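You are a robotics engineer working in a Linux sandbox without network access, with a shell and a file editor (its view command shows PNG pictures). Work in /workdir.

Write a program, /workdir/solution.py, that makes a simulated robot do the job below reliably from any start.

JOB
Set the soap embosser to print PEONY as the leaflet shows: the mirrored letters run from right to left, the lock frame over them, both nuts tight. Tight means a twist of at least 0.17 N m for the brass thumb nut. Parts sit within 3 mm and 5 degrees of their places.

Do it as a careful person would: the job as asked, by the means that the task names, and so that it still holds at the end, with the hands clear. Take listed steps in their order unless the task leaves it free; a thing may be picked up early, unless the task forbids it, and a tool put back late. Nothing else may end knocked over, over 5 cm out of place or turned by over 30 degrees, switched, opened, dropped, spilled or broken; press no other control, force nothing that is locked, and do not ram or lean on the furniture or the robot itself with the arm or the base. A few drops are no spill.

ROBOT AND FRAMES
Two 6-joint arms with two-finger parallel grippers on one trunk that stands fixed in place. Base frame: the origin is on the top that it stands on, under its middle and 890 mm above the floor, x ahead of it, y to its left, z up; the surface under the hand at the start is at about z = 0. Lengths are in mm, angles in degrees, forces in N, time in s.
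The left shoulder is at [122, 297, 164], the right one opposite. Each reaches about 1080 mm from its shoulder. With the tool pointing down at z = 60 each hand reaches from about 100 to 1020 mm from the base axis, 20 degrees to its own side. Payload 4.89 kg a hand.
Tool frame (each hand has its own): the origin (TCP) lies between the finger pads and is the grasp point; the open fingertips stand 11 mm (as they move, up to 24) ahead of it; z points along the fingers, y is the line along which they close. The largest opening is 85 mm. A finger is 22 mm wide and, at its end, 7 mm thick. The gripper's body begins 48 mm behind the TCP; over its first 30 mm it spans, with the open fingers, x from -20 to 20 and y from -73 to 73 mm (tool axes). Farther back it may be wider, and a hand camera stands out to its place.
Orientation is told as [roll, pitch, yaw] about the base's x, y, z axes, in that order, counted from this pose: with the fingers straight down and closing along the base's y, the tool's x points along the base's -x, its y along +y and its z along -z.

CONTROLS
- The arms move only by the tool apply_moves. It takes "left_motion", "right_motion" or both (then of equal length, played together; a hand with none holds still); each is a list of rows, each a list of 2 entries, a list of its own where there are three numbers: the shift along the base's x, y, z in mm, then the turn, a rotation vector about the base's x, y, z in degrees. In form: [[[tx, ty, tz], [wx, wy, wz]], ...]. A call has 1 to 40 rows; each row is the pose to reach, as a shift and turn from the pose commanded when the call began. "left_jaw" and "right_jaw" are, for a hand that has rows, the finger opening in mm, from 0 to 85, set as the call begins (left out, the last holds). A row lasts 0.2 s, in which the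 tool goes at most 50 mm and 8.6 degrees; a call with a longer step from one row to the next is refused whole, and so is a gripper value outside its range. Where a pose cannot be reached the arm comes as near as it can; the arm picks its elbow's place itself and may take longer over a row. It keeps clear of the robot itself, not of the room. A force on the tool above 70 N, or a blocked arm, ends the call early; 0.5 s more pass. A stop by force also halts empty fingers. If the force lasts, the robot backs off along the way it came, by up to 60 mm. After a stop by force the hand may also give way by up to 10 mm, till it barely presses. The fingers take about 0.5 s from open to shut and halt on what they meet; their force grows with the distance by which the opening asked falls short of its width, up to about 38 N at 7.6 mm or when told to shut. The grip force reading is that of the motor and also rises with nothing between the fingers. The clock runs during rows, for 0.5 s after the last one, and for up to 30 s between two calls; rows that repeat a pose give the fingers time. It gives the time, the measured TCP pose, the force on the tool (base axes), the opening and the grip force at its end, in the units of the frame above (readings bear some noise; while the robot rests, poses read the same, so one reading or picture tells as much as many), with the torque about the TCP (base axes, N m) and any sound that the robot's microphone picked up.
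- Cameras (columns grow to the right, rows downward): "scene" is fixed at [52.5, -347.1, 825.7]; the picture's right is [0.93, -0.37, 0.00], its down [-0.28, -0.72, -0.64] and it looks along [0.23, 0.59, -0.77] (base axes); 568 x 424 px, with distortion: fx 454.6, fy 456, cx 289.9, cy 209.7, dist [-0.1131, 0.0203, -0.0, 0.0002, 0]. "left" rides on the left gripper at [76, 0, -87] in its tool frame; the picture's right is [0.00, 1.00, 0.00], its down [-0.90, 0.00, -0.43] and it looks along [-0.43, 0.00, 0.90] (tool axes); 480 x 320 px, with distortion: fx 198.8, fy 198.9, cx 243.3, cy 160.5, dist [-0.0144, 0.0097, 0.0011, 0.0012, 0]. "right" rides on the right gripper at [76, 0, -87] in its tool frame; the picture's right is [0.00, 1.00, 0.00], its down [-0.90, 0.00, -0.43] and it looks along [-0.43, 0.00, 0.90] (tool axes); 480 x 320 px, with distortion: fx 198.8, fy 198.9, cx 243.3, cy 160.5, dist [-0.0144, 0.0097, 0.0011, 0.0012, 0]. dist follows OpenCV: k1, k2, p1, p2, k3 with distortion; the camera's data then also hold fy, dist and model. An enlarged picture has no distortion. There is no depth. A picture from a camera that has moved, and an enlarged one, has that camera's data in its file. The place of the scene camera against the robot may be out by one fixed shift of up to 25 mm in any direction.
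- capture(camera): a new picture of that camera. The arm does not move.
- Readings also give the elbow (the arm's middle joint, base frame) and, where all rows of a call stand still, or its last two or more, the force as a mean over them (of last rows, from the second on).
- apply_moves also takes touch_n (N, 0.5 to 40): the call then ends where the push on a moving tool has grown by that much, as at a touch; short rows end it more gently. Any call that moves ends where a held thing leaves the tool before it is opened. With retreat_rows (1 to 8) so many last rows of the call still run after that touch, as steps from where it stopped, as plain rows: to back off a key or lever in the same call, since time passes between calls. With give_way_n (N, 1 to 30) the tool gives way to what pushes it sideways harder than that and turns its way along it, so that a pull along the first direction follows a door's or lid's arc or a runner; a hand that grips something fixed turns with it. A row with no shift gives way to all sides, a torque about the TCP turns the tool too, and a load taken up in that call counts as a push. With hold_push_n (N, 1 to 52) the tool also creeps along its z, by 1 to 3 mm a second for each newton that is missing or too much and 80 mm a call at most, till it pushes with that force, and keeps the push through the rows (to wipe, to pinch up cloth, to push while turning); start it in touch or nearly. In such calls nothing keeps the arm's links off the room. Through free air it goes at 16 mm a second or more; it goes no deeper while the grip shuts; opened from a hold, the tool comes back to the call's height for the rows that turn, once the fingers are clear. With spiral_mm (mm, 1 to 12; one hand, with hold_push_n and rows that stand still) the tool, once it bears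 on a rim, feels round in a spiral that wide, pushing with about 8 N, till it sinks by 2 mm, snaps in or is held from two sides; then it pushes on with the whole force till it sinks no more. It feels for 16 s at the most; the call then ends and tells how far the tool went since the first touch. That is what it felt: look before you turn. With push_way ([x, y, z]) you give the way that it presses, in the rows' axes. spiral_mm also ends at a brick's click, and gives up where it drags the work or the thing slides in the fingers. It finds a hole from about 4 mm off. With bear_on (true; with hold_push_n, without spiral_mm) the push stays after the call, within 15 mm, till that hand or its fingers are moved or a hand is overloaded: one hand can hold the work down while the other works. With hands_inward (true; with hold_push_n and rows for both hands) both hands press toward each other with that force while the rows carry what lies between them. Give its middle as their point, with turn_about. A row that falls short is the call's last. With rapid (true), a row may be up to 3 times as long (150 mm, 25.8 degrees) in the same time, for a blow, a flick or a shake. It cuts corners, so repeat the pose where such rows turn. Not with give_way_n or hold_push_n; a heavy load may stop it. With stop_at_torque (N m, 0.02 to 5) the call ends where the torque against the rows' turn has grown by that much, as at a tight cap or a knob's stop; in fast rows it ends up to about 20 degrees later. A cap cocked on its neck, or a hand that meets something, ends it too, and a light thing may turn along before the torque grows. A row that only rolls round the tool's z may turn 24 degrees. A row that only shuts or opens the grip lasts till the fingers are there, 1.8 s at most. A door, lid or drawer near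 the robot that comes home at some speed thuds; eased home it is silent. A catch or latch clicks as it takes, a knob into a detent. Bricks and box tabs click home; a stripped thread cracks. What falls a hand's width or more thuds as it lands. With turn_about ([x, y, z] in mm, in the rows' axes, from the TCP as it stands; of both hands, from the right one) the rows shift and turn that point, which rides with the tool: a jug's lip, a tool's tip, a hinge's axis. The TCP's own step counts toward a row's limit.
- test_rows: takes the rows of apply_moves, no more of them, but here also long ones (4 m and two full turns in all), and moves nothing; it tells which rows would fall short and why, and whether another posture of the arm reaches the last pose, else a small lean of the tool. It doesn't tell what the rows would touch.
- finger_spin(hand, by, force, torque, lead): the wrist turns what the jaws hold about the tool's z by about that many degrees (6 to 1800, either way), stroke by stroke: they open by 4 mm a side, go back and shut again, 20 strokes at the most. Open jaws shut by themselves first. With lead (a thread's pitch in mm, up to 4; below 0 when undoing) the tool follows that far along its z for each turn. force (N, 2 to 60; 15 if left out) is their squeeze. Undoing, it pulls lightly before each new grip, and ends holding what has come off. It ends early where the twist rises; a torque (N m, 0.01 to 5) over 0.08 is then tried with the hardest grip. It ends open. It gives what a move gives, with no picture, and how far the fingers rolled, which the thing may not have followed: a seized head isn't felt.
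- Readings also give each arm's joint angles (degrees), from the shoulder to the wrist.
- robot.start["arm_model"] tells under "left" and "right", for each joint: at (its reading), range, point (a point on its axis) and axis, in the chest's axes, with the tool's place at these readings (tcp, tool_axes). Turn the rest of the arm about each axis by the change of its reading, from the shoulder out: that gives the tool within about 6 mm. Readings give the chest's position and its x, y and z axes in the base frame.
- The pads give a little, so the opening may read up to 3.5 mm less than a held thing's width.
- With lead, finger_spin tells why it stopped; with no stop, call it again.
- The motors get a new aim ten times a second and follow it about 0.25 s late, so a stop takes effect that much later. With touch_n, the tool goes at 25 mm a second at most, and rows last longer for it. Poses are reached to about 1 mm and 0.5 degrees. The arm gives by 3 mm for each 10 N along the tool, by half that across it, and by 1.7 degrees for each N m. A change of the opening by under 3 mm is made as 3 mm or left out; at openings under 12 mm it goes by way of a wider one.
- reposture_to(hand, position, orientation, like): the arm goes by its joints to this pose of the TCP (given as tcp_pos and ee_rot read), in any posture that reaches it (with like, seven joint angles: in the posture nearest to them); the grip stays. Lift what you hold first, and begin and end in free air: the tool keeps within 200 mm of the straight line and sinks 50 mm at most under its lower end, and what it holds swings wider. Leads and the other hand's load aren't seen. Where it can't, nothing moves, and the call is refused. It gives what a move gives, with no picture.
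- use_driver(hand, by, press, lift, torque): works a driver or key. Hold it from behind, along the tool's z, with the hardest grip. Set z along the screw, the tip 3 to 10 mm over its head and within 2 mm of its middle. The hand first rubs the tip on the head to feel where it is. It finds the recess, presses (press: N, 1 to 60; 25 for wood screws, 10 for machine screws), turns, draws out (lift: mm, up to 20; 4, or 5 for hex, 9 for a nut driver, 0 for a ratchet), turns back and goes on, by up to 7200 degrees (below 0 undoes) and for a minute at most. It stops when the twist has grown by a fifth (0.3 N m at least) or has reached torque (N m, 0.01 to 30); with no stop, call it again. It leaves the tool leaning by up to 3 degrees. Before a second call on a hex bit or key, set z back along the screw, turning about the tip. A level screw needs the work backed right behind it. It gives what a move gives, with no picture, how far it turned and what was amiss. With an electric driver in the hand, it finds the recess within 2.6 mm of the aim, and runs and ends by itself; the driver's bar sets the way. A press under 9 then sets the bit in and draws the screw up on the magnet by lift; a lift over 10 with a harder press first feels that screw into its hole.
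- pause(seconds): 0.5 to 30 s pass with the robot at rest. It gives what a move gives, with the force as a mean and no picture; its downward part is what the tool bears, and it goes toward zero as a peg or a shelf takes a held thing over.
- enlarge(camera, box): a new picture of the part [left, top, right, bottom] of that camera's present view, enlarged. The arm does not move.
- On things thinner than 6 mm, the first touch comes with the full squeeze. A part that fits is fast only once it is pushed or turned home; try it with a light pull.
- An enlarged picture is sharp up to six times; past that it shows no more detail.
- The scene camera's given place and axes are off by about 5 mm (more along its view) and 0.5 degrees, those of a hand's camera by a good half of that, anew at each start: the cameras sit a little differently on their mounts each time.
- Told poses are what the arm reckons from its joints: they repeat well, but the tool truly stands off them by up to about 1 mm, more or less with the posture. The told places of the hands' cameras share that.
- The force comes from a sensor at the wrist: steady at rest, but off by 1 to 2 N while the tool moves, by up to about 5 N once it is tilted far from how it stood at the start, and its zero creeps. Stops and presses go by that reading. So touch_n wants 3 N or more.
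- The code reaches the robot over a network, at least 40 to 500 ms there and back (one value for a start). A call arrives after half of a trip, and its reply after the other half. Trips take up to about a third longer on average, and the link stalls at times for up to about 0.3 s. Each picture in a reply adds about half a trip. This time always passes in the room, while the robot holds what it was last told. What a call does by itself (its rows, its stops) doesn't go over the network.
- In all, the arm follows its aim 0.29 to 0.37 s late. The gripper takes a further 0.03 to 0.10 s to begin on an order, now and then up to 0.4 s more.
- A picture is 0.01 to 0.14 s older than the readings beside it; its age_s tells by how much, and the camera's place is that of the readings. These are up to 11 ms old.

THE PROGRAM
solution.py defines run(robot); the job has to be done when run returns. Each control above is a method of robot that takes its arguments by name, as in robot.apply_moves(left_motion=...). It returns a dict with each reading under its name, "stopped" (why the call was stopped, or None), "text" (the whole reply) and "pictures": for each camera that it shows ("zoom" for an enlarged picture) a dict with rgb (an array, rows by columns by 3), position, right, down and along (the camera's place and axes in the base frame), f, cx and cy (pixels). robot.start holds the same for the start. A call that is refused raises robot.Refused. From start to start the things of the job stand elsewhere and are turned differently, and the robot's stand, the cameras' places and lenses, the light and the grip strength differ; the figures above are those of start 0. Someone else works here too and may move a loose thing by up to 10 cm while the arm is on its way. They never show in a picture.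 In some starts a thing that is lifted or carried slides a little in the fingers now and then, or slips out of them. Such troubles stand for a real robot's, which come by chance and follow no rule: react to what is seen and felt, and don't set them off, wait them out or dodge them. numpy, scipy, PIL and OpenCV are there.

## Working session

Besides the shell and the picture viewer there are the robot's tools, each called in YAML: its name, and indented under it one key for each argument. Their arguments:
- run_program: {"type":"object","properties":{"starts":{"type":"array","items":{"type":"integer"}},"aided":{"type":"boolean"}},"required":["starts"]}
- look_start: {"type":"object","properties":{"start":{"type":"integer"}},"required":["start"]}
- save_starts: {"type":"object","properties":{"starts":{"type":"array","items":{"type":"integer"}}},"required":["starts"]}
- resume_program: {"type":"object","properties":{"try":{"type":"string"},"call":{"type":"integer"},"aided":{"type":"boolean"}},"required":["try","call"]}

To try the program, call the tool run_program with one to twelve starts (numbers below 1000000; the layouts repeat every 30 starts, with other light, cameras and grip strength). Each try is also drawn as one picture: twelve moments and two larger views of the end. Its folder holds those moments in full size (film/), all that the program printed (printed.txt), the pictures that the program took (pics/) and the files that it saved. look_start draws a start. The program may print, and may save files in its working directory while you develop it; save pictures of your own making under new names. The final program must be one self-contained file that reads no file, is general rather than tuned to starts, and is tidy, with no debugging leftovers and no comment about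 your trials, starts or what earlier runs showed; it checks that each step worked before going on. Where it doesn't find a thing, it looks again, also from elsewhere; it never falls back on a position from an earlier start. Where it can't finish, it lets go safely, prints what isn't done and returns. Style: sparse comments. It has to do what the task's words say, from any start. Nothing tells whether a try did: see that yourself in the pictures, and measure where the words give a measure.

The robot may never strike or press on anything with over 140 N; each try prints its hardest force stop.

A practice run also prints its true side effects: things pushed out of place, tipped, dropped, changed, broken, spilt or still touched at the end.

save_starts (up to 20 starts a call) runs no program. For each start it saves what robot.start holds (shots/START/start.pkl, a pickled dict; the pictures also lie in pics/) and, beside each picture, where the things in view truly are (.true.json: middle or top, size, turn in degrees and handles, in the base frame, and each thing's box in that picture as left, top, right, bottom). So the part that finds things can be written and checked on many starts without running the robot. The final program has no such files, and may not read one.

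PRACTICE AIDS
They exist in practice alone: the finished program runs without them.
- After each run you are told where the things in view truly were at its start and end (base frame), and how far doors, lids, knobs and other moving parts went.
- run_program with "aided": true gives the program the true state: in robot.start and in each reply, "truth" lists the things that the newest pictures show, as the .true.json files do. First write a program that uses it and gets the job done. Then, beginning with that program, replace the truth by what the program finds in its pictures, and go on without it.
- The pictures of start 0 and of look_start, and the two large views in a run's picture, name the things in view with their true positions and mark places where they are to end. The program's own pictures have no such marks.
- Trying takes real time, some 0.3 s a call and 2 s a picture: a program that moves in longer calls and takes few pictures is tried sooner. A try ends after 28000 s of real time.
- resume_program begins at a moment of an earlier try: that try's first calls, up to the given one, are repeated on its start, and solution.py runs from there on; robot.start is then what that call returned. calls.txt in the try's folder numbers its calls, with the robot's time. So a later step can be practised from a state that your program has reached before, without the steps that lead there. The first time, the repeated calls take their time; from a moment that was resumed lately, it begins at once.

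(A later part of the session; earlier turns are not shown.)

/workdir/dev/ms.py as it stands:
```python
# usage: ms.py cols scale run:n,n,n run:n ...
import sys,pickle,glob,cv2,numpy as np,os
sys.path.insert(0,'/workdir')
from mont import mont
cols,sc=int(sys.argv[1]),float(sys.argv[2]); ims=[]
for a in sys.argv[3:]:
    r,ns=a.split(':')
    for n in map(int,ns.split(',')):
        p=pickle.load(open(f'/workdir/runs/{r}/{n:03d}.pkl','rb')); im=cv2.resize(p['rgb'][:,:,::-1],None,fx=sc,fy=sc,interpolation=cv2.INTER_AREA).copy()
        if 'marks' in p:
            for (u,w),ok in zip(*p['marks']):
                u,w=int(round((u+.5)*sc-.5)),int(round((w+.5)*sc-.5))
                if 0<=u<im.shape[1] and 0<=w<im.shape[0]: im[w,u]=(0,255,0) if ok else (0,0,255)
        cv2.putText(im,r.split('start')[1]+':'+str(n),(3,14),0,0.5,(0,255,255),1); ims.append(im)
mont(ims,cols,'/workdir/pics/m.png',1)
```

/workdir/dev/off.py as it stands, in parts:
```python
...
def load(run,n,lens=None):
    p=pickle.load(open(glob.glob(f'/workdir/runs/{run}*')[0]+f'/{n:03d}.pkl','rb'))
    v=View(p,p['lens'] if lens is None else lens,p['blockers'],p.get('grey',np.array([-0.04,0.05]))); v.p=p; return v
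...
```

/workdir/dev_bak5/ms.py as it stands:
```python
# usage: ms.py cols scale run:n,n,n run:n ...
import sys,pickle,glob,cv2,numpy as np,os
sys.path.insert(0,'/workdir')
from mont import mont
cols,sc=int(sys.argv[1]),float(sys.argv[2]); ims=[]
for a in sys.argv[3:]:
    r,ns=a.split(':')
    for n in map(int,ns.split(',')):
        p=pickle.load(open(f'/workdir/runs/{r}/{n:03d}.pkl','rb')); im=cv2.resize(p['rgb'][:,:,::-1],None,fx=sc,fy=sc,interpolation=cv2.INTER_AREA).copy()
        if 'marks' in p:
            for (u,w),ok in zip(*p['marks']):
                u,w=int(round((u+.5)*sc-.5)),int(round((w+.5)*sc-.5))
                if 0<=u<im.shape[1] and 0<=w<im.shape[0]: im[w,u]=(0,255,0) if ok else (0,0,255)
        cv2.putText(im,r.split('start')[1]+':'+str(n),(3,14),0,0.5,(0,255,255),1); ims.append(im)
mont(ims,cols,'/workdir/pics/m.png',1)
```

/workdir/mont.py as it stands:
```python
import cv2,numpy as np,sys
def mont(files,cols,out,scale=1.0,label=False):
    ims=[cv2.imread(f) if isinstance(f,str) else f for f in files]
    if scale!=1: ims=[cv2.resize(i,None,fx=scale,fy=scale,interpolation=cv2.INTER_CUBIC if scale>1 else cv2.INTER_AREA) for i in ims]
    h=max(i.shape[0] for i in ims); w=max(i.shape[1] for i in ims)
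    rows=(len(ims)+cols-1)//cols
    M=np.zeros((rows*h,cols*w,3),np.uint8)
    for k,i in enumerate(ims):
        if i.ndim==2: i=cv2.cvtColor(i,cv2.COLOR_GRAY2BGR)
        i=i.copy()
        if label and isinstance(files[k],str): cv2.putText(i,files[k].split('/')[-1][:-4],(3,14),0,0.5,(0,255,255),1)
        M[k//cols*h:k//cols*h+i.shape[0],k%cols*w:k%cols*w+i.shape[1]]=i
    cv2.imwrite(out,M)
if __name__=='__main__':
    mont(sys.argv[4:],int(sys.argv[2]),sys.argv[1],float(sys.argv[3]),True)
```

run_program:
  starts: [19,23,26,17,20,21]
  aided: true

```text
start 19: the program ran to its end; ended at 2813 s after 1305 calls; force stops 0; side effects: none; picture: runs/042_start19/film.png
truly, at the start (base frame, mm): embosser base middle [288.0, -79.0, 18.0], turned -156.0 degrees; letter p block middle [303.0, 142.0, 21.0], turned -169.0 degrees; letter e block middle [341.0, 249.0, 21.0], turned -170.0 degrees; letter o block middle [354.0, 129.0, 21.0], turned -99.0 degrees; letter n block middle [307.0, 217.0, 21.0], turned -21.0 degrees; letter y block middle [348.0, 162.0, 21.0], turned -87.0 degrees; lock frame middle [353.0, -352.0, 19.0], turned -94.0 degrees; brass thumb nut middle [263.0, -279.0, 16.0], turned -82.0 degrees; brass thumb nut middle [271.0, -412.0, 16.0], turned 83.0 degrees; soap embosser leaflet middle [583.0, 51.0, 133.0], turned -99.0 degrees; soap loaf middle [608.0, -354.0, 49.0], turned 14.0 degrees; soap loaf middle [579.0, -261.0, 49.0], turned 14.0 degrees; letter t block middle [348.0, 210.0, 21.0], turned -93.0 degrees; scrap tub middle [650.0, -590.0, 40.0], turned -87.0 degrees; soap box flap middle [555.0, -748.0, 117.0], turned to 135.0 degrees (shut 0.0, open 135.0); letter board middle [308.0, 186.0, 4.0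], turned -89.0 degrees
truly, at the end (base frame, mm): embosser base middle [288.0, -79.0, 18.0], turned -156.0 degrees; letter p block middle [257.0, -94.0, 30.0], turned -156.0 degrees; letter e block middle [272.0, -86.0, 27.0], turned -156.0 degrees; letter o block middle [288.0, -78.0, 26.0], turned 24.0 degrees; letter n block middle [303.0, -72.0, 27.0], turned 24.0 degrees; letter y block middle [318.0, -66.0, 27.0], turned -156.0 degrees; lock frame middle [327.0, 140.0, 15.0], turned -89.0 degrees; brass thumb nut middle [216.0, -110.0, 42.0], turned 108.0 degrees; brass thumb nut middle [359.0, -48.0, 42.0], turned -160.0 degrees
truly, parts that move: soap box flap turns from 0 (shut) to 135 (open) degrees: 135 at the start, 135 to 135 on the way, 135 at the end
While setting the letter P: dropped on purpose
While setting the letter P: it slipped out of the fingers
While setting the letter P: it slipped out of the fingers
While setting the letter E: dropped on purpose
While setting the letter O: dropped on purpose
While setting the letter N: dropped on purpose
While setting the letter Y: dropped on purpose
While laying the lock frame: dropped on purpose
While laying the lock frame: it is not where it was
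While laying the lock frame: it did not go in
While laying the lock frame: it did not go in
While laying the lock frame: it did not go in
While laying the lock frame: it did not go in
While laying the lock frame: it did not go in
While laying the lock frame: it did not go in
While laying the lock frame: it did not go in
While starting the nut at the P end: dropped on purpose
While starting the nut at the P end: it slipped out of the fingers
While starting the nut at the Y end: dropped on purpose
While starting the nut at the Y end: there was no room to set it down
While starting the nut at the Y end: it slipped out of the fingers
While starting the nut at the Y end: it slipped out of the fingers
The embosser is set to PEONY and both nuts are tight.

start 23: the program ran to its end; ended at 772 s after 434 calls; force stops 0; side effects: none; picture: runs/042_start23/film.png
truly, at the start (base frame, mm): embosser base middle [261.0, 15.0, 18.0], turned 4.0 degrees; letter p block middle [345.0, 223.0, 21.0], turned -92.0 degrees; letter e block middle [278.0, 325.0, 21.0], turned 16.0 degrees; letter o block middle [248.0, 236.0, 21.0], turned 61.0 degrees; letter n block middle [345.0, 367.0, 21.0], turned -87.0 degrees; letter y block middle [311.0, 259.0, 21.0], turned -115.0 degrees; lock frame middle [357.0, -227.0, 19.0], turned -85.0 degrees; brass thumb nut middle [255.0, -218.0, 16.0], turned 51.0 degrees; brass thumb nut middle [305.0, -270.0, 16.0], turned 172.0 degrees; soap loaf middle [608.0, -254.0, 49.0], turned 14.0 degrees; soap loaf middle [579.0, -161.0, 49.0], turned 14.0 degrees; soap embosser leaflet middle [528.0, 139.0, 133.0], turned -87.0 degrees; letter t block middle [345.0, 319.0, 21.0], turned -94.0 degrees; letter board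 middle [305.0, 295.0, 4.0], turned -90.0 degrees; letter l block middle [265.0, 271.0, 21.0], turned -88.0 degrees; letter m block middle [265.0, 367.0, 21.0], turned -87.0 degrees
truly, at the end (base frame, mm): embosser base middle [261.0, 15.0, 18.0], turned 4.0 degrees; letter p block middle [227.0, 13.0, 27.0], turned -176.0 degrees; letter e block middle [244.0, 14.0, 27.0], turned -176.0 degrees; letter o block middle [261.0, 15.0, 27.0], turned 4.0 degrees; letter n block middle [278.0, 16.0, 27.0], turned -176.0 degrees; letter y block middle [295.0, 17.0, 27.0], turned -176.0 degrees; lock frame middle [261.0, 16.0, 25.0], turned -176.0 degrees; brass thumb nut middle [183.0, 10.0, 42.0], turned 42.0 degrees; brass thumb nut middle [339.0, 21.0, 42.0], turned -78.0 degrees
truly, parts that move: soap box flap turns from 0 (shut) to 135 (open) degrees: 135 at the start, 135 to 135 on the way, 135 at the end
While setting the letter P: dropped on purpose
While setting the letter E: dropped on purpose
While setting the letter O: dropped on purpose
While setting the letter N: dropped on purpose
While setting the letter Y: dropped on purpose
While laying the lock frame: dropped on purpose
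While starting the nut at the P end: dropped on purpose
While starting the nut at the Y end: dropped on purpose
The embosser is set to PEONY and both nuts are tight.

start 26: the program ran to its end; ended at 1029 s after 491 calls; force stops 0; side effects: none; picture: runs/042_start26/film.png
truly, at the start (base frame, mm): embosser base middle [251.0, 120.0, 18.0], turned 41.0 degrees; letter p block middle [250.0, 316.0, 21.0], turned 54.0 degrees; letter e block middle [342.0, 465.0, 21.0], turned -176.0 degrees; letter o block middle [289.0, 329.0, 21.0], turned -27.0 degrees; letter n block middle [313.0, 467.0, 21.0], turned -176.0 degrees; letter y block middle [303.0, 421.0, 21.0], turned -170.0 degrees; lock frame middle [332.0, -154.0, 19.0], turned -89.0 degrees; brass thumb nut middle [273.0, -80.0, 16.0], turned -134.0 degrees; soap loaf middle [579.0, -61.0, 49.0], turned 14.0 degrees; soap embosser leaflet middle [562.0, 248.0, 133.0], turned -82.0 degrees; soap loaf middle [608.0, -154.0, 49.0], turned 14.0 degrees; wire drying rack middle [254.0, 656.0, 11.0], turned -89.0 degrees; lock frame board middle [292.0, -154.0, 8.0], turned -89.0 degrees; sponge middle [550.0, 830.0, 16.0]
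truly, at the end (base frame, mm): embosser base middle [252.0, 121.0, 18.0], turned 41.0 degrees; letter p block middle [226.0, 98.0, 27.0], turned -139.0 degrees; letter e block middle [239.0, 110.0, 27.0], turned -139.0 degrees; letter o block middle [252.0, 121.0, 27.0], turned -138.0 degrees; letter n block middle [265.0, 132.0, 27.0], turned 41.0 degrees; letter y block middle [277.0, 143.0, 27.0], turned -139.0 degrees; lock frame middle [252.0, 120.0, 25.0], turned -139.0 degrees; brass thumb nut middle [193.0, 69.0, 42.0], turned -130.0 degrees; brass thumb nut middle [310.0, 173.0, 42.0], turned 67.0 degrees
While setting the letter P: dropped on purpose
While setting the letter E: dropped on purpose
While setting the letter O: dropped on purpose
While setting the letter N: dropped on purpose
While setting the letter Y: dropped on purpose
While laying the lock frame: dropped on purpose
While starting the nut at the P end: dropped on purpose
While starting the nut at the Y end: dropped on purpose
The embosser is set to PEONY and both nuts are tight.

start 17: the program ran to its end; ended at 3077 s after 1265 calls; force stops 0; side effects: none; picture: runs/042_start17/film.png
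truly, at the start (base frame, mm): embosser base middle [269.0, 2.0, 18.0], turned -110.0 degrees; letter p block middle [335.0, 218.0, 21.0], turned -96.0 degrees; letter e block middle [263.0, 320.0, 21.0], turned -98.0 degrees; letter o block middle [256.0, 224.0, 21.0], turned -96.0 degrees; letter n block middle [346.0, 362.0, 21.0], turned -91.0 degrees; letter y block middle [341.0, 254.0, 21.0], turned 35.0 degrees; lock frame middle [354.0, -241.0, 19.0], turned -83.0 degrees; brass thumb nut middle [259.0, -213.0, 16.0], turned -83.0 degrees; brass thumb nut middle [306.0, -306.0, 16.0], turned -126.0 degrees; soap embosser leaflet middle [554.0, 170.0, 133.0], turned -86.0 degrees; soap loaf middle [579.0, -161.0, 49.0], turned 14.0 degrees; soap loaf middle [608.0, -254.0, 49.0], turned 14.0 degrees; letter t block middle [343.0, 314.0, 21.0], turned -98.0 degrees; letter board middle [301.0, 293.0, 4.0], turned -94.0 degrees; letter l block middle [259.0, 272.0, 21.0], turned -92.0 degrees; lock frame board middle [314.0, -246.0, 8.0], turned -83.0 degrees
truly, at the end (base frame, mm): embosser base middle [269.0, 2.0, 18.0], turned -111.0 degrees; letter p block middle [257.0, -29.0, 27.0], turned -111.0 degrees; letter e block middle [263.0, -14.0, 27.0], turned -111.0 degrees; letter o block middle [269.0, 2.0, 27.0], turned -111.0 degrees; letter n block middle [275.0, 18.0, 27.0], turned 69.0 degrees; letter y block middle [327.0, 230.0, 21.0], turned -87.0 degrees; lock frame middle [268.0, 2.0, 25.0], turned -111.0 degrees; brass thumb nut middle [242.0, -71.0, 42.0], turned 143.0 degrees; brass thumb nut middle [285.0, -320.0, 20.0], turned -6.0 degrees
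While setting the letter P: dropped on purpose
While setting the letter E: dropped on purpose
While setting the letter O: dropped on purpose
While setting the letter N: dropped on purpose
While setting the letter N: it did not go in
While setting the letter Y: dropped on purpose
While setting the letter Y: it did not go in
While setting the letter Y: it did not go in
While setting the letter Y: it did not go in
While setting the letter Y: it did not go in
While setting the letter Y: it did not go in
While setting the letter Y: it did not go in
While setting the letter Y: it did not go in
While setting the letter Y: it did not go in
While laying the lock frame: dropped on purpose
While starting the nut at the P end: dropped on purpose
While starting the nut at the Y end: the left arm did not get there: stopped in row 9 (left hand): the arm was blocked (forearm on something outside); the commanded pose is now the measured one
While starting the nut at the Y end: the left arm did not get there: stopped in row 9 (left hand): the arm was blocked (forearm on something outside); the commanded pose is now the measured one
While starting the nut at the Y end: there was no room to set it down
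While starting the nut at the Y end: the left arm did not get there: stopped in row 8 (left hand): the arm was blocked (forearm on something outside); the commanded pose is now the measured one
While starting the nut at the Y end: the left arm did not get there: stopped in row 9 (left hand): the arm was blocked (forearm on something outside); the commanded pose is now the measured one
While starting the nut at the Y end: the left arm did not get there: stopped in row 9 (left hand): the arm was blocked (forearm on something outside); the commanded pose is now the measured one
While starting the nut at the Y end: the left arm did not get there: stopped in row 9 (left hand): the arm was blocked (forearm on something outside); the commanded pose is now the measured one
While starting the nut at the Y end: it was not found
The embosser is set to PEONY and both nuts are tight.

start 20: the program ran to its end; ended at 937 s after 509 calls; force stops 0; side effects: none; picture: runs/042_start20/film.png
truly, at the start (base frame, mm): embosser base middle [300.0, 18.0, 18.0], turned 161.0 degrees; letter p block middle [336.0, 217.0, 21.0], turned -101.0 degrees; letter e block middle [298.0, 251.0, 21.0], turned 175.0 degrees; letter o block middle [257.0, 230.0, 21.0], turned -101.0 degrees; letter n block middle [362.0, 265.0, 21.0], turned -93.0 degrees; letter y block middle [277.0, 322.0, 21.0], turned -45.0 degrees; lock frame middle [346.0, -256.0, 19.0], turned -90.0 degrees; brass thumb nut middle [256.0, -216.0, 16.0], turned -90.0 degrees; brass thumb nut middle [256.0, -296.0, 16.0], turned -90.0 degrees; soap embosser leaflet middle [562.0, 183.0, 133.0], turned -93.0 degrees; soap loaf middle [608.0, -254.0, 49.0], turned 14.0 degrees; soap loaf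 middle [579.0, -161.0, 49.0], turned 14.0 degrees; letter t block middle [352.0, 312.0, 21.0], turned -103.0 degrees; letter board middle [308.0, 295.0, 4.0], turned -99.0 degrees; scrap tub middle [650.0, -490.0, 40.0], turned -87.0 degrees; letter l block middle [265.0, 277.0, 21.0], turned -97.0 degrees
truly, at the end (base frame, mm): embosser base middle [300.0, 18.0, 18.0], turned 160.0 degrees; letter p block middle [332.0, 7.0, 27.0], turned -20.0 degrees; letter e block middle [316.0, 13.0, 27.0], turned -20.0 degrees; letter o block middle [300.0, 18.0, 27.0], turned -20.0 degrees; letter n block middle [284.0, 24.0, 27.0], turned 160.0 degrees; letter y block middle [268.0, 30.0, 27.0], turned -19.0 degrees; lock frame middle [300.0, 18.0, 25.0], turned 161.0 degrees; brass thumb nut middle [374.0, -8.0, 42.0], turned 140.0 degrees; brass thumb nut middle [227.0, 44.0, 42.0], turned 124.0 degrees
truly, parts that move: soap box flap turns from 0 (shut) to 135 (open) degrees: 135 at the start, 135 to 135 on the way, 135 at the end
While setting the letter P: dropped on purpose
While setting the letter E: dropped on purpose
While setting the letter O: dropped on purpose
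While setting the letter O: there was no room to set it down
While setting the letter N: dropped on purpose
While setting the letter Y: dropped on purpose
While laying the lock frame: dropped on purpose
While starting the nut at the P end: dropped on purpose
While starting the nut at the Y end: dropped on purpose
The embosser is set to PEONY and both nuts are tight.

start 21: the program ran to its end; ended at 1448 s after 714 calls; force stops 0; side effects: none; picture: runs/042_start21/film.png
truly, at the start (base frame, mm): embosser base middle [246.0, -29.0, 18.0], turned -27.0 degrees; letter p block middle [340.0, 218.0, 21.0], turned -91.0 degrees; letter e block middle [304.0, 235.0, 21.0], turned -1.0 degrees; letter o block middle [260.0, 216.0, 21.0], turned -91.0 degrees; letter n block middle [264.0, 326.0, 21.0], turned 56.0 degrees; letter y block middle [354.0, 262.0, 21.0], turned 27.0 degrees; lock frame middle [360.0, -268.0, 19.0], turned -90.0 degrees; brass thumb nut middle [300.0, -192.0, 16.0], turned -4.0 degrees; brass thumb nut middle [264.0, -335.0, 16.0], turned 71.0 degrees; soap embosser leaflet middle [584.0, 147.0, 133.0], turned -83.0 degrees; soap loaf middle [608.0, -254.0, 49.0], turned 14.0 degrees; soap loaf middle [579.0, -161.0, 49.0], turned 14.0 degrees; scrap tub middle [650.0, -490.0, 40.0], turned -87.0 degrees; soap crumb middle [631.0, -465.0, 6.0], turned 70.0 degrees; letter t block middle [338.0, 314.0, 21.0], turned -93.0 degrees; soap crumb middle [675.0, -510.0, 6.0], turned 110.0 degrees
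truly, at the end (base frame, mm): embosser base middle [246.0, -29.0, 18.0], turned -27.0 degrees; letter p block middle [277.0, -45.0, 27.0], turned -27.0 degrees; letter e block middle [262.0, -37.0, 27.0], turned -27.0 degrees; letter o block middle [246.0, -30.0, 27.0], turned -27.0 degrees; letter n block middle [231.0, -22.0, 27.0], turned -27.0 degrees; letter y block middle [216.0, -14.0, 27.0], turned -27.0 degrees; lock frame middle [247.0, -30.0, 25.0], turned 153.0 degrees; brass thumb nut middle [177.0, 6.0, 42.0], turned 120.0 degrees; brass thumb nut middle [316.0, -64.0, 42.0], turned -31.0 degrees
While setting the letter P: dropped on purpose
While setting the letter E: dropped on purpose
While setting the letter E: it slipped out of the fingers
While setting the letter O: dropped on purpose
While setting the letter N: dropped on purpose
While setting the letter Y: dropped on purpose
While laying the lock frame: it slipped out of the fingers
While starting the nut at the P end: dropped on purpose
While starting the nut at the P end: it is not where it was
While starting the nut at the Y end: it is not where it was
While starting the nut at the Y end: it is not where it was
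While starting the nut at the Y end: the left arm did not get there: out of reach
While starting the nut at the Y end: it slipped out of the fingers
While starting the nut at the Y end: it slipped out of the fingers
While starting the nut at the Y end: there was no room to set it down
While starting the nut at the Y end: it slipped out of the fingers
While starting the nut at the Y end: dropped on purpose
The embosser is set to PEONY and both nuts are tight.
```

```bash
cd /workdir; cp final_v1.py solution.py; grep -v "  read" runs/042_start17/log.txt | sed -n '/DROP nut at the P/,$p' | grep -v "identify.* 0\.[0-5][0-9] $" | cut -c1-230 | head -90
```

```text
[912 2399s p357] DROP nut at the P end 7 9 <102.75 17.48 49.53 | -3.94 0.21 0.21>
[915 2401s p358] TROUBLE dropped on purpose
[922 2404s p364] identify nut at the P end 0 <259.29 -213.92 8.00 | 0.00 -0.00 -0.00> 0.96 
[922 2404s p364] grip right 0.30 <259.29 -213.92 37.03 | 15.00 -0.00 -0.00> <242.09 -71.21 58.03 | 24.54 0.00 0.00> 24 0
[924 2411s p365] hover <259.60 -213.51 8.03 | -119.95 0.00 0.00> 0.94
[927 2416s p365] at grasp <0.43 0.83 0.24 | -0.25 0.20 -0.20>
[928 2417s p365] held 24.70 <-0.21 -0.00 -29.27 | -135.00 0.00 0.00>
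[931 2420s p366] check_hold 24.70 [-0.29 -0.24 -0.01] <-0.50 -0.24 -29.28 | -135.00 0.00 -0.01> 0.93
[932 2420s p367] sight_base <269.46 2.30 0.01 | -110.43 0.00 -0.00> 0.92
[939 2430s p367] lowered <0.01 0.12 5.71 | 0.23 0.14 -0.15> [-0.2, 0.4, -2.5]
[940 2435s p367] turned <0.82 -0.99 5.21 | -139.87 -0.21 0.34> [-4.2, -2.4, 3.4] None
[941 2437s p367] pulled True <0.82 -0.94 5.21 | -139.97 -0.14 0.27> [-0.9, 0.2, -1.1]
[942 2439s p367] STATE {'grey': [[-0.011, 0.028], [-0.037, 0.059]], 'lens': [[-0.192, -1.556, -1.32, -0.022, -0.353, -0.019, 0.214, -0.122, 0.268], [-1.164, 1.243, -8.617, 0.179, -0.526, -0.264, -0.477, -0.445, -0.3]], 'axis': [[6
[947 2446s p369] identify nut at the Y end 0 <211.34 -132.73 -0.02 | -10.05 -0.00 -0.00> 0.65 
[947 2446s p369] identify nut at the Y end 1 <209.42 -130.57 0.00 | 0.02 0.00 0.00> 0.70 
[948 2446s p370] spots 0.08 <282.00 -225.50 8.00 | -90.00 0.00 0.00> 0.08 <282.00 -227.50 8.00 | -90.00 0.00 0.00> 0.09 <282.00 -321.50 8.00 | 90.00 0.00 0.00> 0.10 <274.00 -287.50 8.00 | 90.00 0.00 0.00> 0.10 <274.00 -189.50 8.00
[948 2446s p370] grip right 1.90 <199.27 -130.58 26.79 | 0.02 -25.00 0.00> <282.00 -303.18 33.80 | 90.00 60.00 -0.00> 24 0
[950 2454s p371] hover <210.44 -130.88 0.03 | -11.81 -0.00 -0.00> 0.84
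[953 2460s p371] at grasp <0.57 0.63 -0.17 | 0.10 0.20 -0.16>
[954 2461s p371] held 24.70 <-2.59 0.00 -28.41 | 0.00 25.00 0.00>
[958 2474s p371] set down <281.87 -328.58 19.59 | 88.17 84.90 -1.69> 24.70
[967 2484s p376] identify nut at the Y end 2 <278.52 -322.28 -0.01 | 87.34 0.00 -0.00> 0.67 
[968 2484s p377] spots 0.04 <294.00 -422.00 8.00 | -90.00 0.00 0.00> 0.04 <338.00 -422.00 8.00 | -90.00 0.00 0.00> 0.15 <264.00 -274.00 8.00 | 90.00 0.00 0.00> 0.15 <266.00 -274.00 8.00 | 90.00 0.00 0.00> 0.15 <268.00 -274.00 8.00
[969 2498s p377] grip left 7.29 <277.98 -333.92 29.78 | 87.34 -25.00 -0.00> <268.00 -257.55 35.14 | 90.00 60.00 -0.00> 24 0
[971 2505s p378] hover <281.17 -322.14 8.02 | 88.11 -0.00 0.00> 0.74
[973 2507s p379] hover <281.03 -322.06 7.98 | 94.49 0.00 -0.00> 0.65
[976 2515s p379] at grasp <-0.03 -0.62 1.05 | 0.10 -0.10 -0.16>
[977 2518s p379] held 25.20 <-2.10 0.00 -32.60 | 0.00 25.00 0.00>
[980 2525s p379] STOPPED apply_moves stopped in row 9 (left hand): the arm was blocked (forearm on something outside); the commanded pose is now the measured one <271.60 -258.40 68.30 | 89.50 60.40 -0.70> 25.20
[980 2525s p379] TROUBLE the left arm did not get there: stopped in row 9 (left hand): the arm was blocked (forearm on something outside); the commanded pose is now the measured one
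[981 2525s p380]    truth in hand brass thumb nut [  4.6  -0.3 -22.9] yaw -28 tilt 5
[984 2534s p380] set down <281.33 -321.71 8.04 | 94.46 0.10 -0.09> 25.20
[994 2554s p384] identify nut at the Y end 2 <274.91 -324.60 -0.02 | 86.28 0.00 -0.00> 0.61 
[995 2554s p385] spots 0.11 <266.00 -278.30 8.00 | 90.00 0.00 0.00> 0.11 <268.00 -278.30 8.00 | 90.00 0.00 0.00> 0.12 <280.00 -180.30 8.00 | -90.00 0.00 0.00> 0.31 <348.00 -220.30 8.00 | -90.00 0.00 0.00> 0.31 <350.00 -220.30 8.00
[996 2565s p385] grip left 6.46 <274.15 -336.23 29.76 | 86.28 -25.00 -0.00> <268.00 -261.85 35.14 | 90.00 60.00 -0.00> 24 0
[998 2572s p386] hover <277.98 -321.52 8.03 | 89.71 -0.00 0.00> 0.72
[1000 2575s p387] hover <277.92 -321.74 7.99 | 91.77 -0.00 -0.00> 0.74
[1003 2582s p387] at grasp <0.24 0.17 -0.20 | -0.16 0.10 -0.27>
[1004 2584s p387] held 24.00 <-2.20 0.00 -31.95 | 0.00 25.00 0.00>
[1007 2591s p387] STOPPED apply_moves stopped in row 9 (left hand): the arm was blocked (forearm on something outside); the commanded pose is now the measured one <268.60 -263.30 57.20 | 89.00 60.60 -1.20> 24.00
[1007 2591s p387] TROUBLE the left arm did not get there: stopped in row 9 (left hand): the arm was blocked (forearm on something outside); the commanded pose is now the measured one
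[1008 2591s p388]    truth in hand brass thumb nut [  5.   -0.2 -22. ] yaw -14 tilt 5
[1012 2601s p388] set down <277.85 -322.10 8.21 | 91.78 -0.00 0.18> 24.00
[1023 2621s p393] identify nut at the Y end 2 <275.42 -324.71 -0.01 | 87.91 0.00 -0.00> 0.63 
[1024 2621s p394] spots 0.13 <278.00 -183.00 8.00 | -90.00 0.00 0.00> 0.13 <280.00 -183.00 8.00 | -90.00 0.00 0.00> 0.13 <274.00 -183.00 8.00 | -90.00 0.00 0.00> 0.13 <280.00 -281.00 8.00 | 90.00 0.00 0.00> 0.13 <264.00 -281.00 8.
[1025 2635s p394] grip left 6.96 <275.00 -336.36 29.77 | 87.91 -25.00 -0.00> <280.00 -264.55 35.14 | 90.00 60.00 -0.00> 24 0
[1027 2642s p395] hover <278.01 -322.32 8.03 | 89.82 -0.00 0.00> 0.68
[1029 2645s p396] hover <278.08 -318.46 0.09 | 91.41 0.00 -0.00> 0.65
[1031 2648s p397] hover <278.07 -322.41 8.04 | 89.78 -0.00 -0.00> 0.68
[1034 2656s p397] at grasp <-0.16 -0.38 -0.28 | 0.02 0.30 -0.19>
[1035 2658s p397] held 24.50 <-1.73 0.00 -31.74 | 0.00 25.00 0.00>
[1039 2666s p397] STOPPED apply_moves stopped in row 5 (left hand): the arm was blocked (forearm on something outside); the commanded pose is now the measured one <281.80 -266.00 50.90 | 89.60 60.20 -0.80> 24.50
[1039 2666s p397] set down <282.04 -294.40 36.63 | 85.57 85.19 -4.74> 24.50
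[1039 2666s p397] TROUBLE there was no room to set it down
[1040 2666s p398]    truth in hand brass thumb nut [  5.3  -0.  -22.7] yaw -15 tilt 5
[1044 2676s p398] set down <277.83 -322.26 8.30 | 89.64 -0.00 0.09> 24.50
[1055 2696s p403] identify nut at the Y end 2 <277.71 -322.91 8.00 | 89.59 0.00 0.00> 0.70 
[1056 2696s p404] spots 0.14 <264.00 -279.90 8.00 | 90.00 0.00 0.00> 0.14 <266.00 -279.90 8.00 | 90.00 0.00 0.00> 0.14 <268.00 -279.90 8.00 | 90.00 0.00 0.00> 0.14 <280.00 -181.90 8.00 | -90.00 0.00 0.00> 0.24 <338.00 -221.90 8.00
[1057 2709s p404] grip left 7.20 <277.62 -334.57 37.78 | 89.59 -25.00 0.00> <268.00 -263.45 35.14 | 90.00 60.00 -0.00> 24 0
[1059 2716s p405] hover <277.72 -322.36 8.03 | 88.46 0.00 -0.00> 0.67
[1062 2724s p405] at grasp <-0.84 -0.32 0.27 | 0.13 0.10 -0.14>
[1063 2726s p405] held 24.50 <-1.90 0.00 -32.34 | 0.00 25.00 0.00>
[1066 2734s p405] STOPPED apply_moves stopped in row 8 (left hand): the arm was blocked (forearm on something outside); the commanded pose is now the measured one <272.00 -265.20 67.90 | 89.80 60.50 -0.30> 24.50
[1066 2734s p405] TROUBLE the left arm did not get there: stopped in row 8 (left hand): the arm was blocked (forearm on something outside); the commanded pose is now the measured one
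[1067 2734s p406]    truth in hand brass thumb nut [  6.4   0.1 -22.9] yaw -16 tilt 5
[1070 2743s p406] set down <277.34 -322.21 8.01 | 88.38 -0.10 0.18> 24.50
[1081 2763s p411] identify nut at the Y end 2 <276.13 -323.85 0.00 | 86.41 -0.00 0.00> 0.61 
[1082 2763s p412] spots 0.14 <272.00 -279.30 8.00 | 90.00 0.00 0.00> 0.14 <274.00 -279.30 8.00 | 90.00 0.00 0.00> 0.14 <276.00 -279.30 8.00 | 90.00 0.00 0.00> 0.15 <280.00 -181.30 8.00 | -90.00 0.00 0.00> 0.26 <340.00 -221.30 8.00
[1083 2776s p412] grip left 7.09 <275.40 -335.48 29.78 | 86.41 -25.00 0.00> <276.00 -262.85 35.14 | 90.00 60.00 -0.00> 24 0
[1085 2784s p413] hover <278.91 -321.26 8.03 | 86.24 0.00 -0.00> 0.72
[1087 2786s p414] hover <278.96 -321.20 8.02 | 84.37 0.00 0.00> 0.69
[1090 2794s p414] at grasp <-0.18 0.49 0.19 | -0.25 0.10 -0.02>
[1091 2796s p414] held 24.70 <-1.98 0.00 -32.29 | 0.00 25.00 0.00>
[1094 2804s p414] STOPPED apply_moves stopped in row 9 (left hand): the arm was blocked (forearm on something outside); the commanded pose is now the measured one <281.40 -264.10 63.60 | 90.20 60.10 0.30> 24.70
[1094 2804s p414] TROUBLE the left arm did not get there: stopped in row 9 (left hand): the arm was blocked (forearm on something outside); the commanded pose is now the measured one
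[1095 2804s p415]    truth in hand brass thumb nut [  5.1   0.3 -22.4] yaw -19 tilt 6
[1098 2812s p415] set down <279.19 -321.11 8.10 | 84.46 -0.00 -0.09> 24.70
[1108 2833s p419] identify nut at the Y end 2 <276.54 -323.59 0.01 | 83.16 -0.00 -0.00> 0.61 
[1109 2833s p420] spots 0.14 <280.00 -182.10 8.00 | -90.00 0.00 0.00> 0.14 <264.00 -280.10 8.00 | 90.00 0.00 0.00> 0.25 <352.00 -220.10 8.00 | -90.00 0.00 0.00> 0.25 <354.00 -220.10 8.00 | -90.00 0.00 0.00> 0.33 <280.00 -208.10 8.
[1110 2844s p420] grip left 6.95 <275.15 -335.17 29.79 | 83.16 -25.00 -0.00> <264.00 -263.65 35.14 | 90.00 60.00 -0.00> 24 0
[1112 2851s p421] hover <278.93 -321.28 8.05 | 85.70 -0.00 0.00> 0.71
[1114 2854s p422] hover <279.35 -321.26 8.04 | 85.19 -0.00 0.00> 0.77
[1117 2861s p422] at grasp <-0.07 -0.03 -0.10 | -0.26 0.10 0.08>
[1118 2863s p422] held 24.50 <-1.76 0.00 -31.77 | 0.00 25.00 0.00>
[1121 2870s p422] STOPPED apply_moves stopped in row 9 (left hand): the arm was blocked (forearm on something outside); the commanded pose is now the measured one <264.20 -263.20 55.10 | 90.30 60.00 0.30> 24.50
[1121 2870s p422] TROUBLE the left arm did not get there: stopped in row 9 (left hand): the arm was blocked (forearm on something outside); the commanded pose is now the measured one
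[1122 2870s p423]    truth in hand brass thumb nut [  4.7   0.2 -22.1] yaw -20 tilt 5
[1126 2880s p423] set down <279.76 -321.11 8.02 | 85.30 0.20 0.00> 24.50
[1136 2900s p427] identify nut at the Y end 2 <285.14 -322.26 8.01 | 83.41 -0.00 0.00> 0.72 
[1137 2900s p428] spots 0.13 <268.00 -279.10 8.00 | 90.00 0.00 0.00> 0.13 <270.00 -279.10 8.00 | 90.00 0.00 0.00> 0.13 <266.00 -279.10 8.00 | 90.00 0.00 0.00> 0.14 <280.00 -181.10 8.00 | -90.00 0.00 0.00> 0.31 <360.00 -219.10 8.00
```

```bash
cd /workdir; grep -v "  read" runs/042_start17/log.txt | sed -n '/DROP letter N/,/GIVEN/p' | grep -v "identify.* 0\.[0-5][0-9] $" | grep -v "truth in hand\|spots" | cut -c1-170 | head -110
```

```text
[247 527s p82] DROP letter N 7 40 <-336.11 -48.07 49.09 | -177.10 0.40 -0.10>
[250 530s p83]    TRUTH letter n block [343.0, 329.0, 21.0] 0 [8.0, 35.0]
[250 530s p83] TROUBLE dropped on purpose
[256 534s p88] identify letter N 0 <342.79 328.06 8.00 | 79.60 -0.00 -0.00> 0.88 
[256 534s p88] grip left 0.12 <342.25 325.11 42.20 | 79.60 -0.00 -0.00> <275.74 20.78 48.20 | -110.40 0.00 0.00> 19 0
[258 544s p89] hover <342.62 328.61 8.06 | 79.33 0.00 -0.00> 0.69
[261 552s p89] at grasp <0.18 -0.21 -0.26 | 0.47 0.10 0.10>
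[262 553s p89] held 19.20 <2.88 0.00 -34.04 | 0.00 0.00 0.00>
[265 563s p90] check_hold 19.20 [ 1.37  0.06 -0.  ] <4.25 0.06 -34.04 | 0.03 0.00 -0.03> 0.57
[266 563s p91] sight_base <268.76 1.75 -0.01 | -110.33 0.00 -0.00> 0.50
[269 572s p91] lowered <-0.04 0.18 5.67 | 0.16 0.00 0.07> [-0.1, -0.5, 0.6]
[270 581s p91] spiral <-0.85 0.65 4.34 | -0.04 0.40 -0.73> [-0.4, -0.1, 1.0] stopped in row 3 (left hand): it sank and bears again, or is held from two sides; the command
[273 584s p92] check_hold 19.20 [ 0.22 -0.11 -0.  ] <4.47 -0.05 -34.05 | -0.21 0.01 -0.04> 0.62
[274 584s p93] sight_base <268.80 1.71 -0.00 | -110.33 0.00 -0.00> 0.55
[281 596s p93] lowered <-0.24 0.61 4.57 | -0.28 -0.09 -0.04> [0.5, 0.6, 0.2]
[282 601s p93] spiral <-0.94 -1.45 5.01 | 0.02 -0.59 0.66> [0.8, 0.1, 1.9] stopped in row 3 (left hand): it sank and bears again, or is held from two sides; the commanded
[285 603s p94] check_hold 19.20 [ 0.28  0.05 -0.  ] <4.75 -0.00 -34.05 | -0.44 0.03 -0.04> 0.62
[286 603s p95] sight_base <268.66 1.60 0.03 | -110.30 0.00 -0.00> 0.53
[291 614s p95] lowered <-0.42 0.73 4.42 | -0.14 0.13 -0.05> [0.7, 1.2, 0.8]
[292 619s p95] spiral <-0.89 -0.95 4.49 | -0.64 -0.67 0.66> [1.5, 0.6, 0.7] stopped in row 3 (left hand): it sank and bears again, or is held from two sides; the commande
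[293 620s p95] TROUBLE it did not go in
[297 633s p96] set down <342.85 328.92 7.56 | 79.66 -0.07 -0.24> 19.20
[320 712s p112] identify letter N 0 <342.03 327.25 7.99 | -99.47 -0.00 0.00> 0.76 
[320 712s p112] grip left 0.10 <341.54 324.29 42.19 | 80.53 0.00 -0.00> <275.60 20.36 48.20 | -110.30 0.00 0.00> 19 0
[322 724s p113] hover <342.33 327.57 8.07 | 80.66 -0.00 -0.00> 0.73
[325 730s p113] at grasp <-0.35 0.19 0.13 | 0.04 0.00 0.00>
[326 733s p113] held 18.70 <3.35 0.00 -34.33 | 0.00 0.00 0.00>
[329 743s p114] check_hold 18.70 [ 0.94  0.07 -0.  ] <4.29 0.07 -34.34 | 0.06 -0.00 -0.03> 0.58
[330 743s p115] sight_base <269.06 2.07 0.03 | -110.34 0.00 -0.00> 0.58
[333 751s p115] lowered <-0.50 -0.11 4.57 | -0.10 -0.40 0.07> [0.2, -0.2, 1.0]
[334 757s p115] spiral <-0.32 -1.00 4.84 | 0.90 -0.00 0.87> [1.3, -0.9, 1.3] stopped in row 3 (left hand): it sank and bears again, or is held from two sides; the command
[337 759s p116] check_hold 18.70 [ 0.11  0.49 -0.01] <4.39 0.55 -34.34 | 0.09 -0.01 -0.02> 0.61
[338 759s p117] sight_base <268.68 1.86 0.16 | -110.32 -0.00 -0.00> 0.66
[341 768s p117] lowered <-0.56 0.78 4.08 | -0.09 0.19 -0.22> [1.2, 0.5, 0.4]
[342 780s p117] spiral <-0.52 0.58 -0.36 | -0.29 -0.61 -0.62> [-0.6, -0.8, 0.5] stopped in row 3 (left hand): it sank and bears again, or is held from two sides; the comm
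[347 785s p119] sight_base <268.83 1.81 0.12 | -110.16 0.00 -0.00> 0.73
[347 785s p119] gauge letter N <-0.13 0.19 0.02 | -0.31 0.08 -0.12> 0.89
[347 785s p119] STATE {'grey': [[-0.011, 0.028], [-0.037, 0.059]], 'lens': [[-0.192, -1.556, -1.32, -0.022, -0.353, -0.019, 0.214, -0.122, 0.268], [-1.164, 1.243, -8.617,
[351 792s p121] identify letter Y 0 <340.81 253.08 8.00 | 35.54 -0.00 0.00> 0.95 
[351 792s p121] grip left 0.04 <338.37 251.34 42.20 | 35.54 -0.00 0.00> <281.59 36.54 48.20 | -110.16 0.00 0.00> 19 0
[353 797s p122] hover <341.05 253.23 8.13 | 35.08 0.00 -0.00> 0.98
[356 803s p122] at grasp <0.37 0.35 0.37 | 0.02 0.10 -0.30>
[357 805s p122] held 18.70 <2.61 0.00 -34.67 | 0.00 0.00 0.00>
[359 809s p122] DROP letter Y 11 30 <-191.57 -12.15 49.83 | 100.96 0.00 -0.10>
[362 811s p123]    TRUTH letter y block [344.0, 113.0, 7.0] 90 [0.0, 14.0]
[362 811s p123] TROUBLE dropped on purpose
[368 814s p128] identify letter Y 1 <342.49 112.11 -0.02 | -176.97 0.00 0.00> 0.85 
[368 814s p128] identify letter Y 2 <344.61 119.05 6.07 | -179.92 9.20 -24.22> 0.71 
[369 814s p129] grip left 2.99 <357.70 112.91 27.42 | -176.97 -25.00 0.00> <328.00 246.99 38.96 | 90.00 60.00 -0.00> 19 0
[371 835s p130] hover <342.24 112.45 -0.04 | -177.05 0.00 0.00> 0.90
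[374 840s p130] at grasp <0.02 0.64 0.55 | -0.04 0.20 0.08>
[375 842s p130] held 18.70 <2.30 0.00 -31.84 | 0.00 25.00 0.00>
[380 862s p130] set down <328.49 221.21 19.58 | 90.20 85.20 0.00> 18.70
[387 871s p134] identify letter Y 0 <328.19 228.26 8.03 | -89.33 -0.00 0.00> 0.76 
[387 871s p134] grip left 0.09 <328.16 231.26 42.23 | -89.33 -0.00 0.00> <281.59 36.54 48.20 | -110.16 0.00 0.00> 19 0
[389 881s p135] hover <328.60 228.14 8.08 | -89.31 0.00 -0.00> 0.98
[392 887s p135] at grasp <0.74 0.23 0.12 | -0.19 -0.00 0.30>
[393 889s p135] held 18.70 <2.26 0.00 -34.41 | 0.00 0.00 0.00>
[396 892s p136] check_hold 18.70 [-0.12  0.26  0.01] <2.14 0.26 -34.41 | 0.20 0.08 -0.03> 0.81
[397 892s p137] sight_base <268.90 1.45 0.02 | -110.18 0.00 -0.00> 0.66
[400 915s p137] spiral <-1.23 -0.34 26.09 | -1.31 -0.22 0.07> [-1.7, -1.2, 8.6] None
[403 917s p138] check_hold 18.70 [0.19 0.31 0.01] <2.33 0.57 -34.40 | 0.18 0.15 -0.06> 0.79
[404 917s p139] sight_base <269.08 1.26 0.01 | -110.16 -0.00 -0.00> 0.63
[407 939s p139] spiral <-0.80 -0.93 26.41 | -1.06 -0.06 0.24> [-0.8, -1.9, 7.8] None
[410 941s p140] check_hold 18.70 [ 0.09 -0.03  0.01] <2.41 0.54 -34.39 | 0.15 0.21 -0.08> 0.79
[411 941s p141] sight_base <268.98 1.32 0.01 | -110.24 -0.00 -0.00> 0.60
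[414 963s p141] spiral <-1.11 -0.39 26.31 | -1.21 -0.18 -0.38> [-1.4, -1.3, 8.3] None
[415 964s p141] TROUBLE it did not go in
[420 972s p142] set down <328.65 228.18 8.02 | -89.05 0.01 0.22> 18.70
[428 980s p147] identify letter Y 2 <284.65 32.99 31.49 | 159.25 -4.06 3.41> 0.74 vetoed
[445 1068s p160] identify letter Y 0 <327.70 228.27 7.98 | -89.10 -0.00 0.00> 0.94 
[445 1068s p160] grip left 0.08 <327.65 231.27 42.18 | -89.10 -0.00 0.00> <281.78 36.04 48.20 | -110.24 0.00 0.00> 19 0
[447 1084s p161] hover <327.66 228.18 8.11 | -89.20 0.00 -0.00> 0.98
[450 1089s p161] at grasp <0.37 -0.63 0.19 | -0.30 -0.00 -0.10>
[451 1091s p161] held 18.70 <2.63 0.00 -34.49 | 0.00 0.00 0.00>
[454 1095s p162] check_hold 18.70 [-0.33  0.5   0.01] <2.30 0.50 -34.48 | 0.12 0.07 -0.03> 0.79
[455 1095s p163] sight_base <269.06 1.18 0.02 | -110.16 0.00 -0.00> 0.62
[458 1117s p163] spiral <-0.98 2.13 26.30 | -1.22 0.07 -0.03> [-1.3, 0.8, 8.9] None
[461 1119s p164] check_hold 18.70 [0.46 0.   0.01] <2.76 0.50 -34.47 | 0.12 0.13 -0.03> 0.79
[462 1119s p165] sight_base <268.95 1.34 -0.03 | -110.17 0.00 -0.00> 0.68
[465 1141s p165] spiral <-1.14 -1.20 26.18 | -0.51 -0.37 0.07> [-1.1, -2.0, 8.8] None
[468 1143s p166] check_hold 18.70 [0.25 0.02 0.01] <3.01 0.52 -34.46 | 0.10 0.22 -0.04> 0.79
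[469 1143s p167] sight_base <268.99 1.12 0.07 | -110.18 0.00 -0.00> 0.63
[472 1165s p167] spiral <-1.39 0.19 26.20 | -0.82 -0.38 -0.04> [-1.5, 0.4, 8.2] None
[473 1166s p167] TROUBLE it did not go in
[478 1174s p168] set down <328.51 228.07 8.27 | -89.00 -0.18 0.36> 18.70
[503 1261s p186] identify letter Y 0 <327.42 228.71 8.00 | -89.18 0.00 0.00> 0.81 
[503 1261s p186] grip left 0.08 <327.38 231.71 42.20 | -89.18 0.00 0.00> <281.75 35.85 48.20 | -110.18 0.00 0.00> 19 0
[505 1272s p187] hover <327.85 228.73 8.13 | -89.10 0.00 -0.00> 0.98
[508 1278s p187] at grasp <0.03 0.30 0.27 | 0.20 -0.10 -0.10>
[509 1279s p187] held 18.70 <2.91 0.00 -34.58 | 0.00 0.00 0.00>
[512 1283s p188] check_hold 18.70 [0.24 0.2  0.01] <3.15 0.20 -34.57 | -0.19 0.09 -0.02> 0.79
[513 1283s p189] sight_base <268.87 1.37 0.03 | -110.19 0.00 -0.00> 0.64
[516 1305s p189] spiral <-0.62 0.78 26.09 | -1.20 0.19 -0.22> [-0.3, 2.3, 8.4] None
[519 1307s p190] check_hold 18.70 [0.24 0.01 0.01] <3.39 0.21 -34.56 | -0.27 0.16 -0.05> 0.79
[520 1307s p191] sight_base <268.73 1.50 0.01 | -110.18 0.00 -0.00> 0.63
[523 1329s p191] spiral <-0.41 -1.22 26.27 | -0.98 -0.44 -0.04> [-0.6, -1.6, 7.8] None
[526 1331s p192] check_hold 18.70 [-0.47  0.06  0.01] <2.92 0.26 -34.55 | -0.16 0.24 -0.07> 0.79
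[527 1331s p193] sight_base <268.98 1.45 0.02 | -110.13 0.00 -0.00> 0.63
[530 1353s p193] spiral <-0.89 -1.49 26.25 | -0.83 -0.06 -0.17> [-1.6, -1.9, 8.6] None
[531 1354s p193] TROUBLE it did not go in
[536 1362s p194] set down <328.25 228.71 7.97 | -88.86 -0.06 0.13> 18.70
[543 1370s p198] identify letter Y 2 <282.98 32.01 26.70 | 159.46 -5.43 6.68> 0.74 vetoed
[544 1370s p199] identify letter Y 2 <283.43 32.09 28.33 | 159.33 -5.71 6.55> 0.74 vetoed
[561 1446s p212] identify letter Y 0 <327.49 228.69 8.00 | -88.48 -0.00 0.00> 0.80 
[561 1446s p212] grip left 0.08 <327.41 231.69 42.20 | -88.48 -0.00 0.00> <281.71 36.19 48.20 | -110.13 0.00 0.00> 19 0
[563 1461s p213] hover <327.75 228.54 8.13 | -88.74 0.00 -0.00> 0.98
[566 1466s p213] at grasp <0.33 -0.09 0.47 | 0.04 -0.10 -0.30>
[567 1468s p213] held 18.70 <2.61 0.00 -34.77 | 0.00 0.00 0.00>
[570 1472s p214] check_hold 18.70 [0.16 0.02 0.02] <2.76 0.02 -34.75 | -0.17 0.10 0.00> 0.79
```

View /workdir/runs/042_start17/film.png

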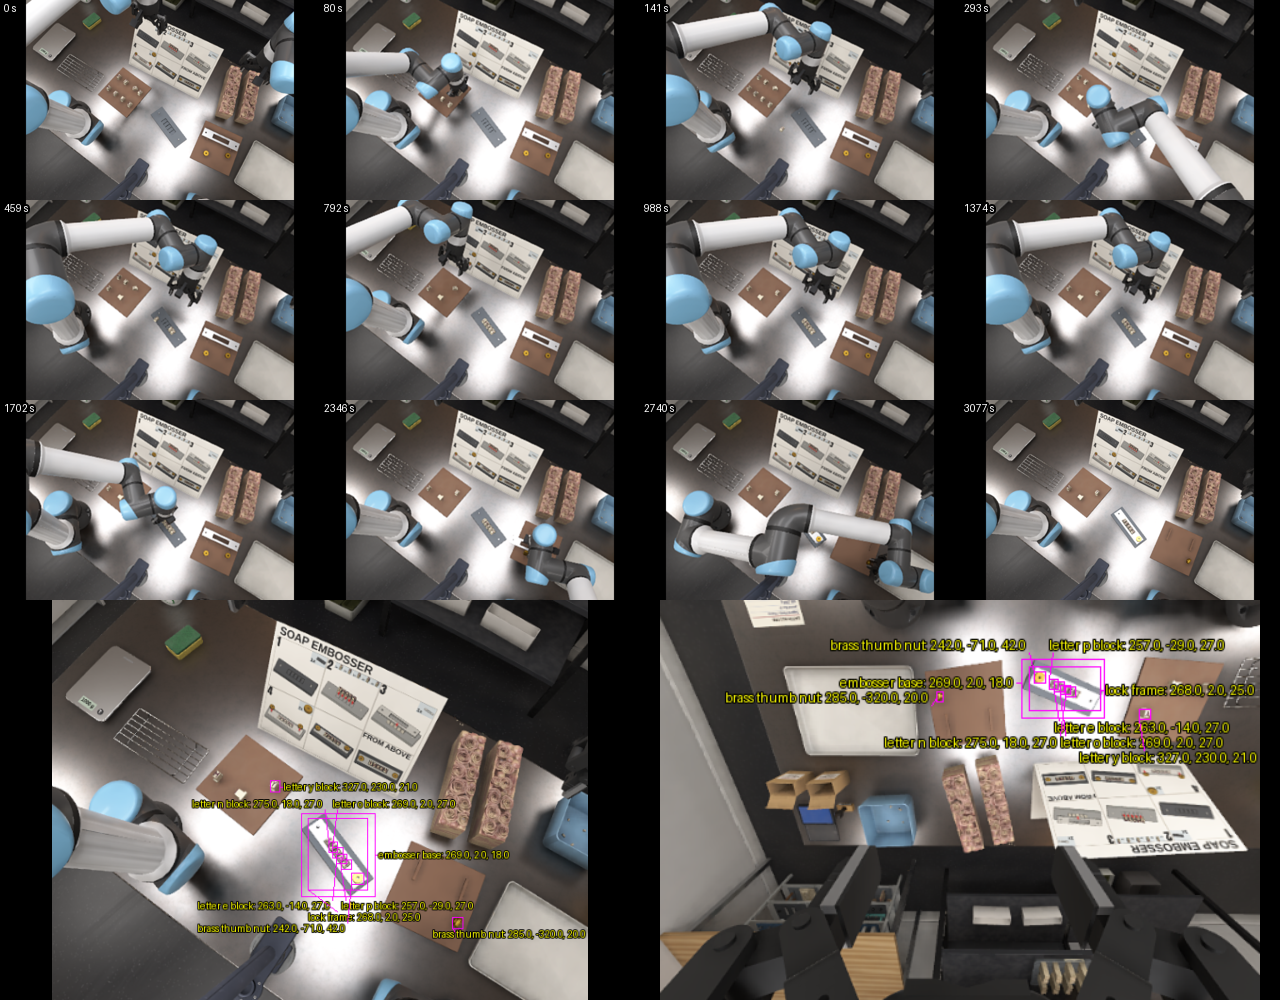

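```bash
cd /workdir; python dev/ms.py 4 0.68 042_start17:87,88,89,90,91,118,119,136,137,147,198,199; python - <<'EOF'
import pickle
for n in (83,90,119,137,147):
    p=pickle.load(open(f'/workdir/runs/042_start17/{n:03d}.pkl','rb'))
    print(n,[(t['name'][:8],t['centre'],t.get('tilt'),t.get('yaw')) for t in p['truth'] if 'block' in t['name']])
EOF
```

```text
83 [('letter p', [257.0, -29.0, 27.0], 0, -111.0), ('letter e', [263.0, -14.0, 27.0], 0, -110.0), ('letter o', [269.0, 2.0, 27.0], 0, -111.0), ('letter n', [343.0, 329.0, 21.0], 0, -101.0), ('letter y', [341.0, 254.0, 21.0], 0, 35.0), ('letter t', [343.0, 314.0, 21.0], 0, -98.0), ('letter l', [261.0, 290.0, 15.0], 90, 73.0), ('letter m', [267.0, 368.0, 21.0], 0, -91.0)]
90 [('letter p', [257.0, -29.0, 27.0], 0, -111.0), ('letter e', [263.0, -14.0, 27.0], 0, -110.0), ('letter o', [269.0, 2.0, 27.0], 0, -111.0), ('letter n', [276.0, 18.0, 63.0], 0, 69.0), ('letter y', [341.0, 254.0, 21.0], 0, 35.0), ('letter t', [281.0, 32.0, 63.0], 0, 71.0), ('letter l', [261.0, 290.0, 15.0], 90, 91.0), ('letter m', [267.0, 368.0, 21.0], 0, -91.0)]
119 [('letter p', [257.0, -29.0, 27.0], 0, -111.0), ('letter e', [263.0, -14.0, 27.0], 0, -110.0), ('letter o', [269.0, 2.0, 27.0], 0, -111.0), ('letter n', [275.0, 18.0, 27.0], 0, 70.0), ('letter y', [341.0, 254.0, 21.0], 0, 35.0), ('letter t', [281.0, 34.0, 27.0], 0, 70.0), ('letter l', [261.0, 290.0, 15.0], 90, 87.0), ('letter m', [267.0, 368.0, 21.0], 0, -91.0)]
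137 [('letter p', [257.0, -29.0, 27.0], 0, -111.0), ('letter e', [263.0, -14.0, 27.0], 0, -110.0), ('letter o', [269.0, 2.0, 27.0], 0, -111.0), ('letter n', [275.0, 18.0, 27.0], 0, 70.0), ('letter y', [281.0, 34.0, 63.0], 0, -110.0), ('letter t', [281.0, 34.0, 27.0], 0, 70.0), ('letter l', [261.0, 290.0, 15.0], 90, 114.0), ('letter m', [267.0, 368.0, 21.0], 0, -91.0)]
147 [('letter p', [257.0, -29.0, 27.0], 0, -111.0), ('letter e', [263.0, -14.0, 27.0], 0, -110.0), ('letter o', [269.0, 2.0, 27.0], 0, -111.0), ('letter n', [275.0, 18.0, 27.0], 0, 70.0), ('letter y', [328.0, 229.0, 21.0], 0, -89.0), ('letter t', [281.0, 34.0, 27.0], 0, 69.0), ('letter l', [261.0, 290.0, 15.0], 90, 117.0), ('letter m', [267.0, 368.0, 21.0], 0, -91.0)]
```

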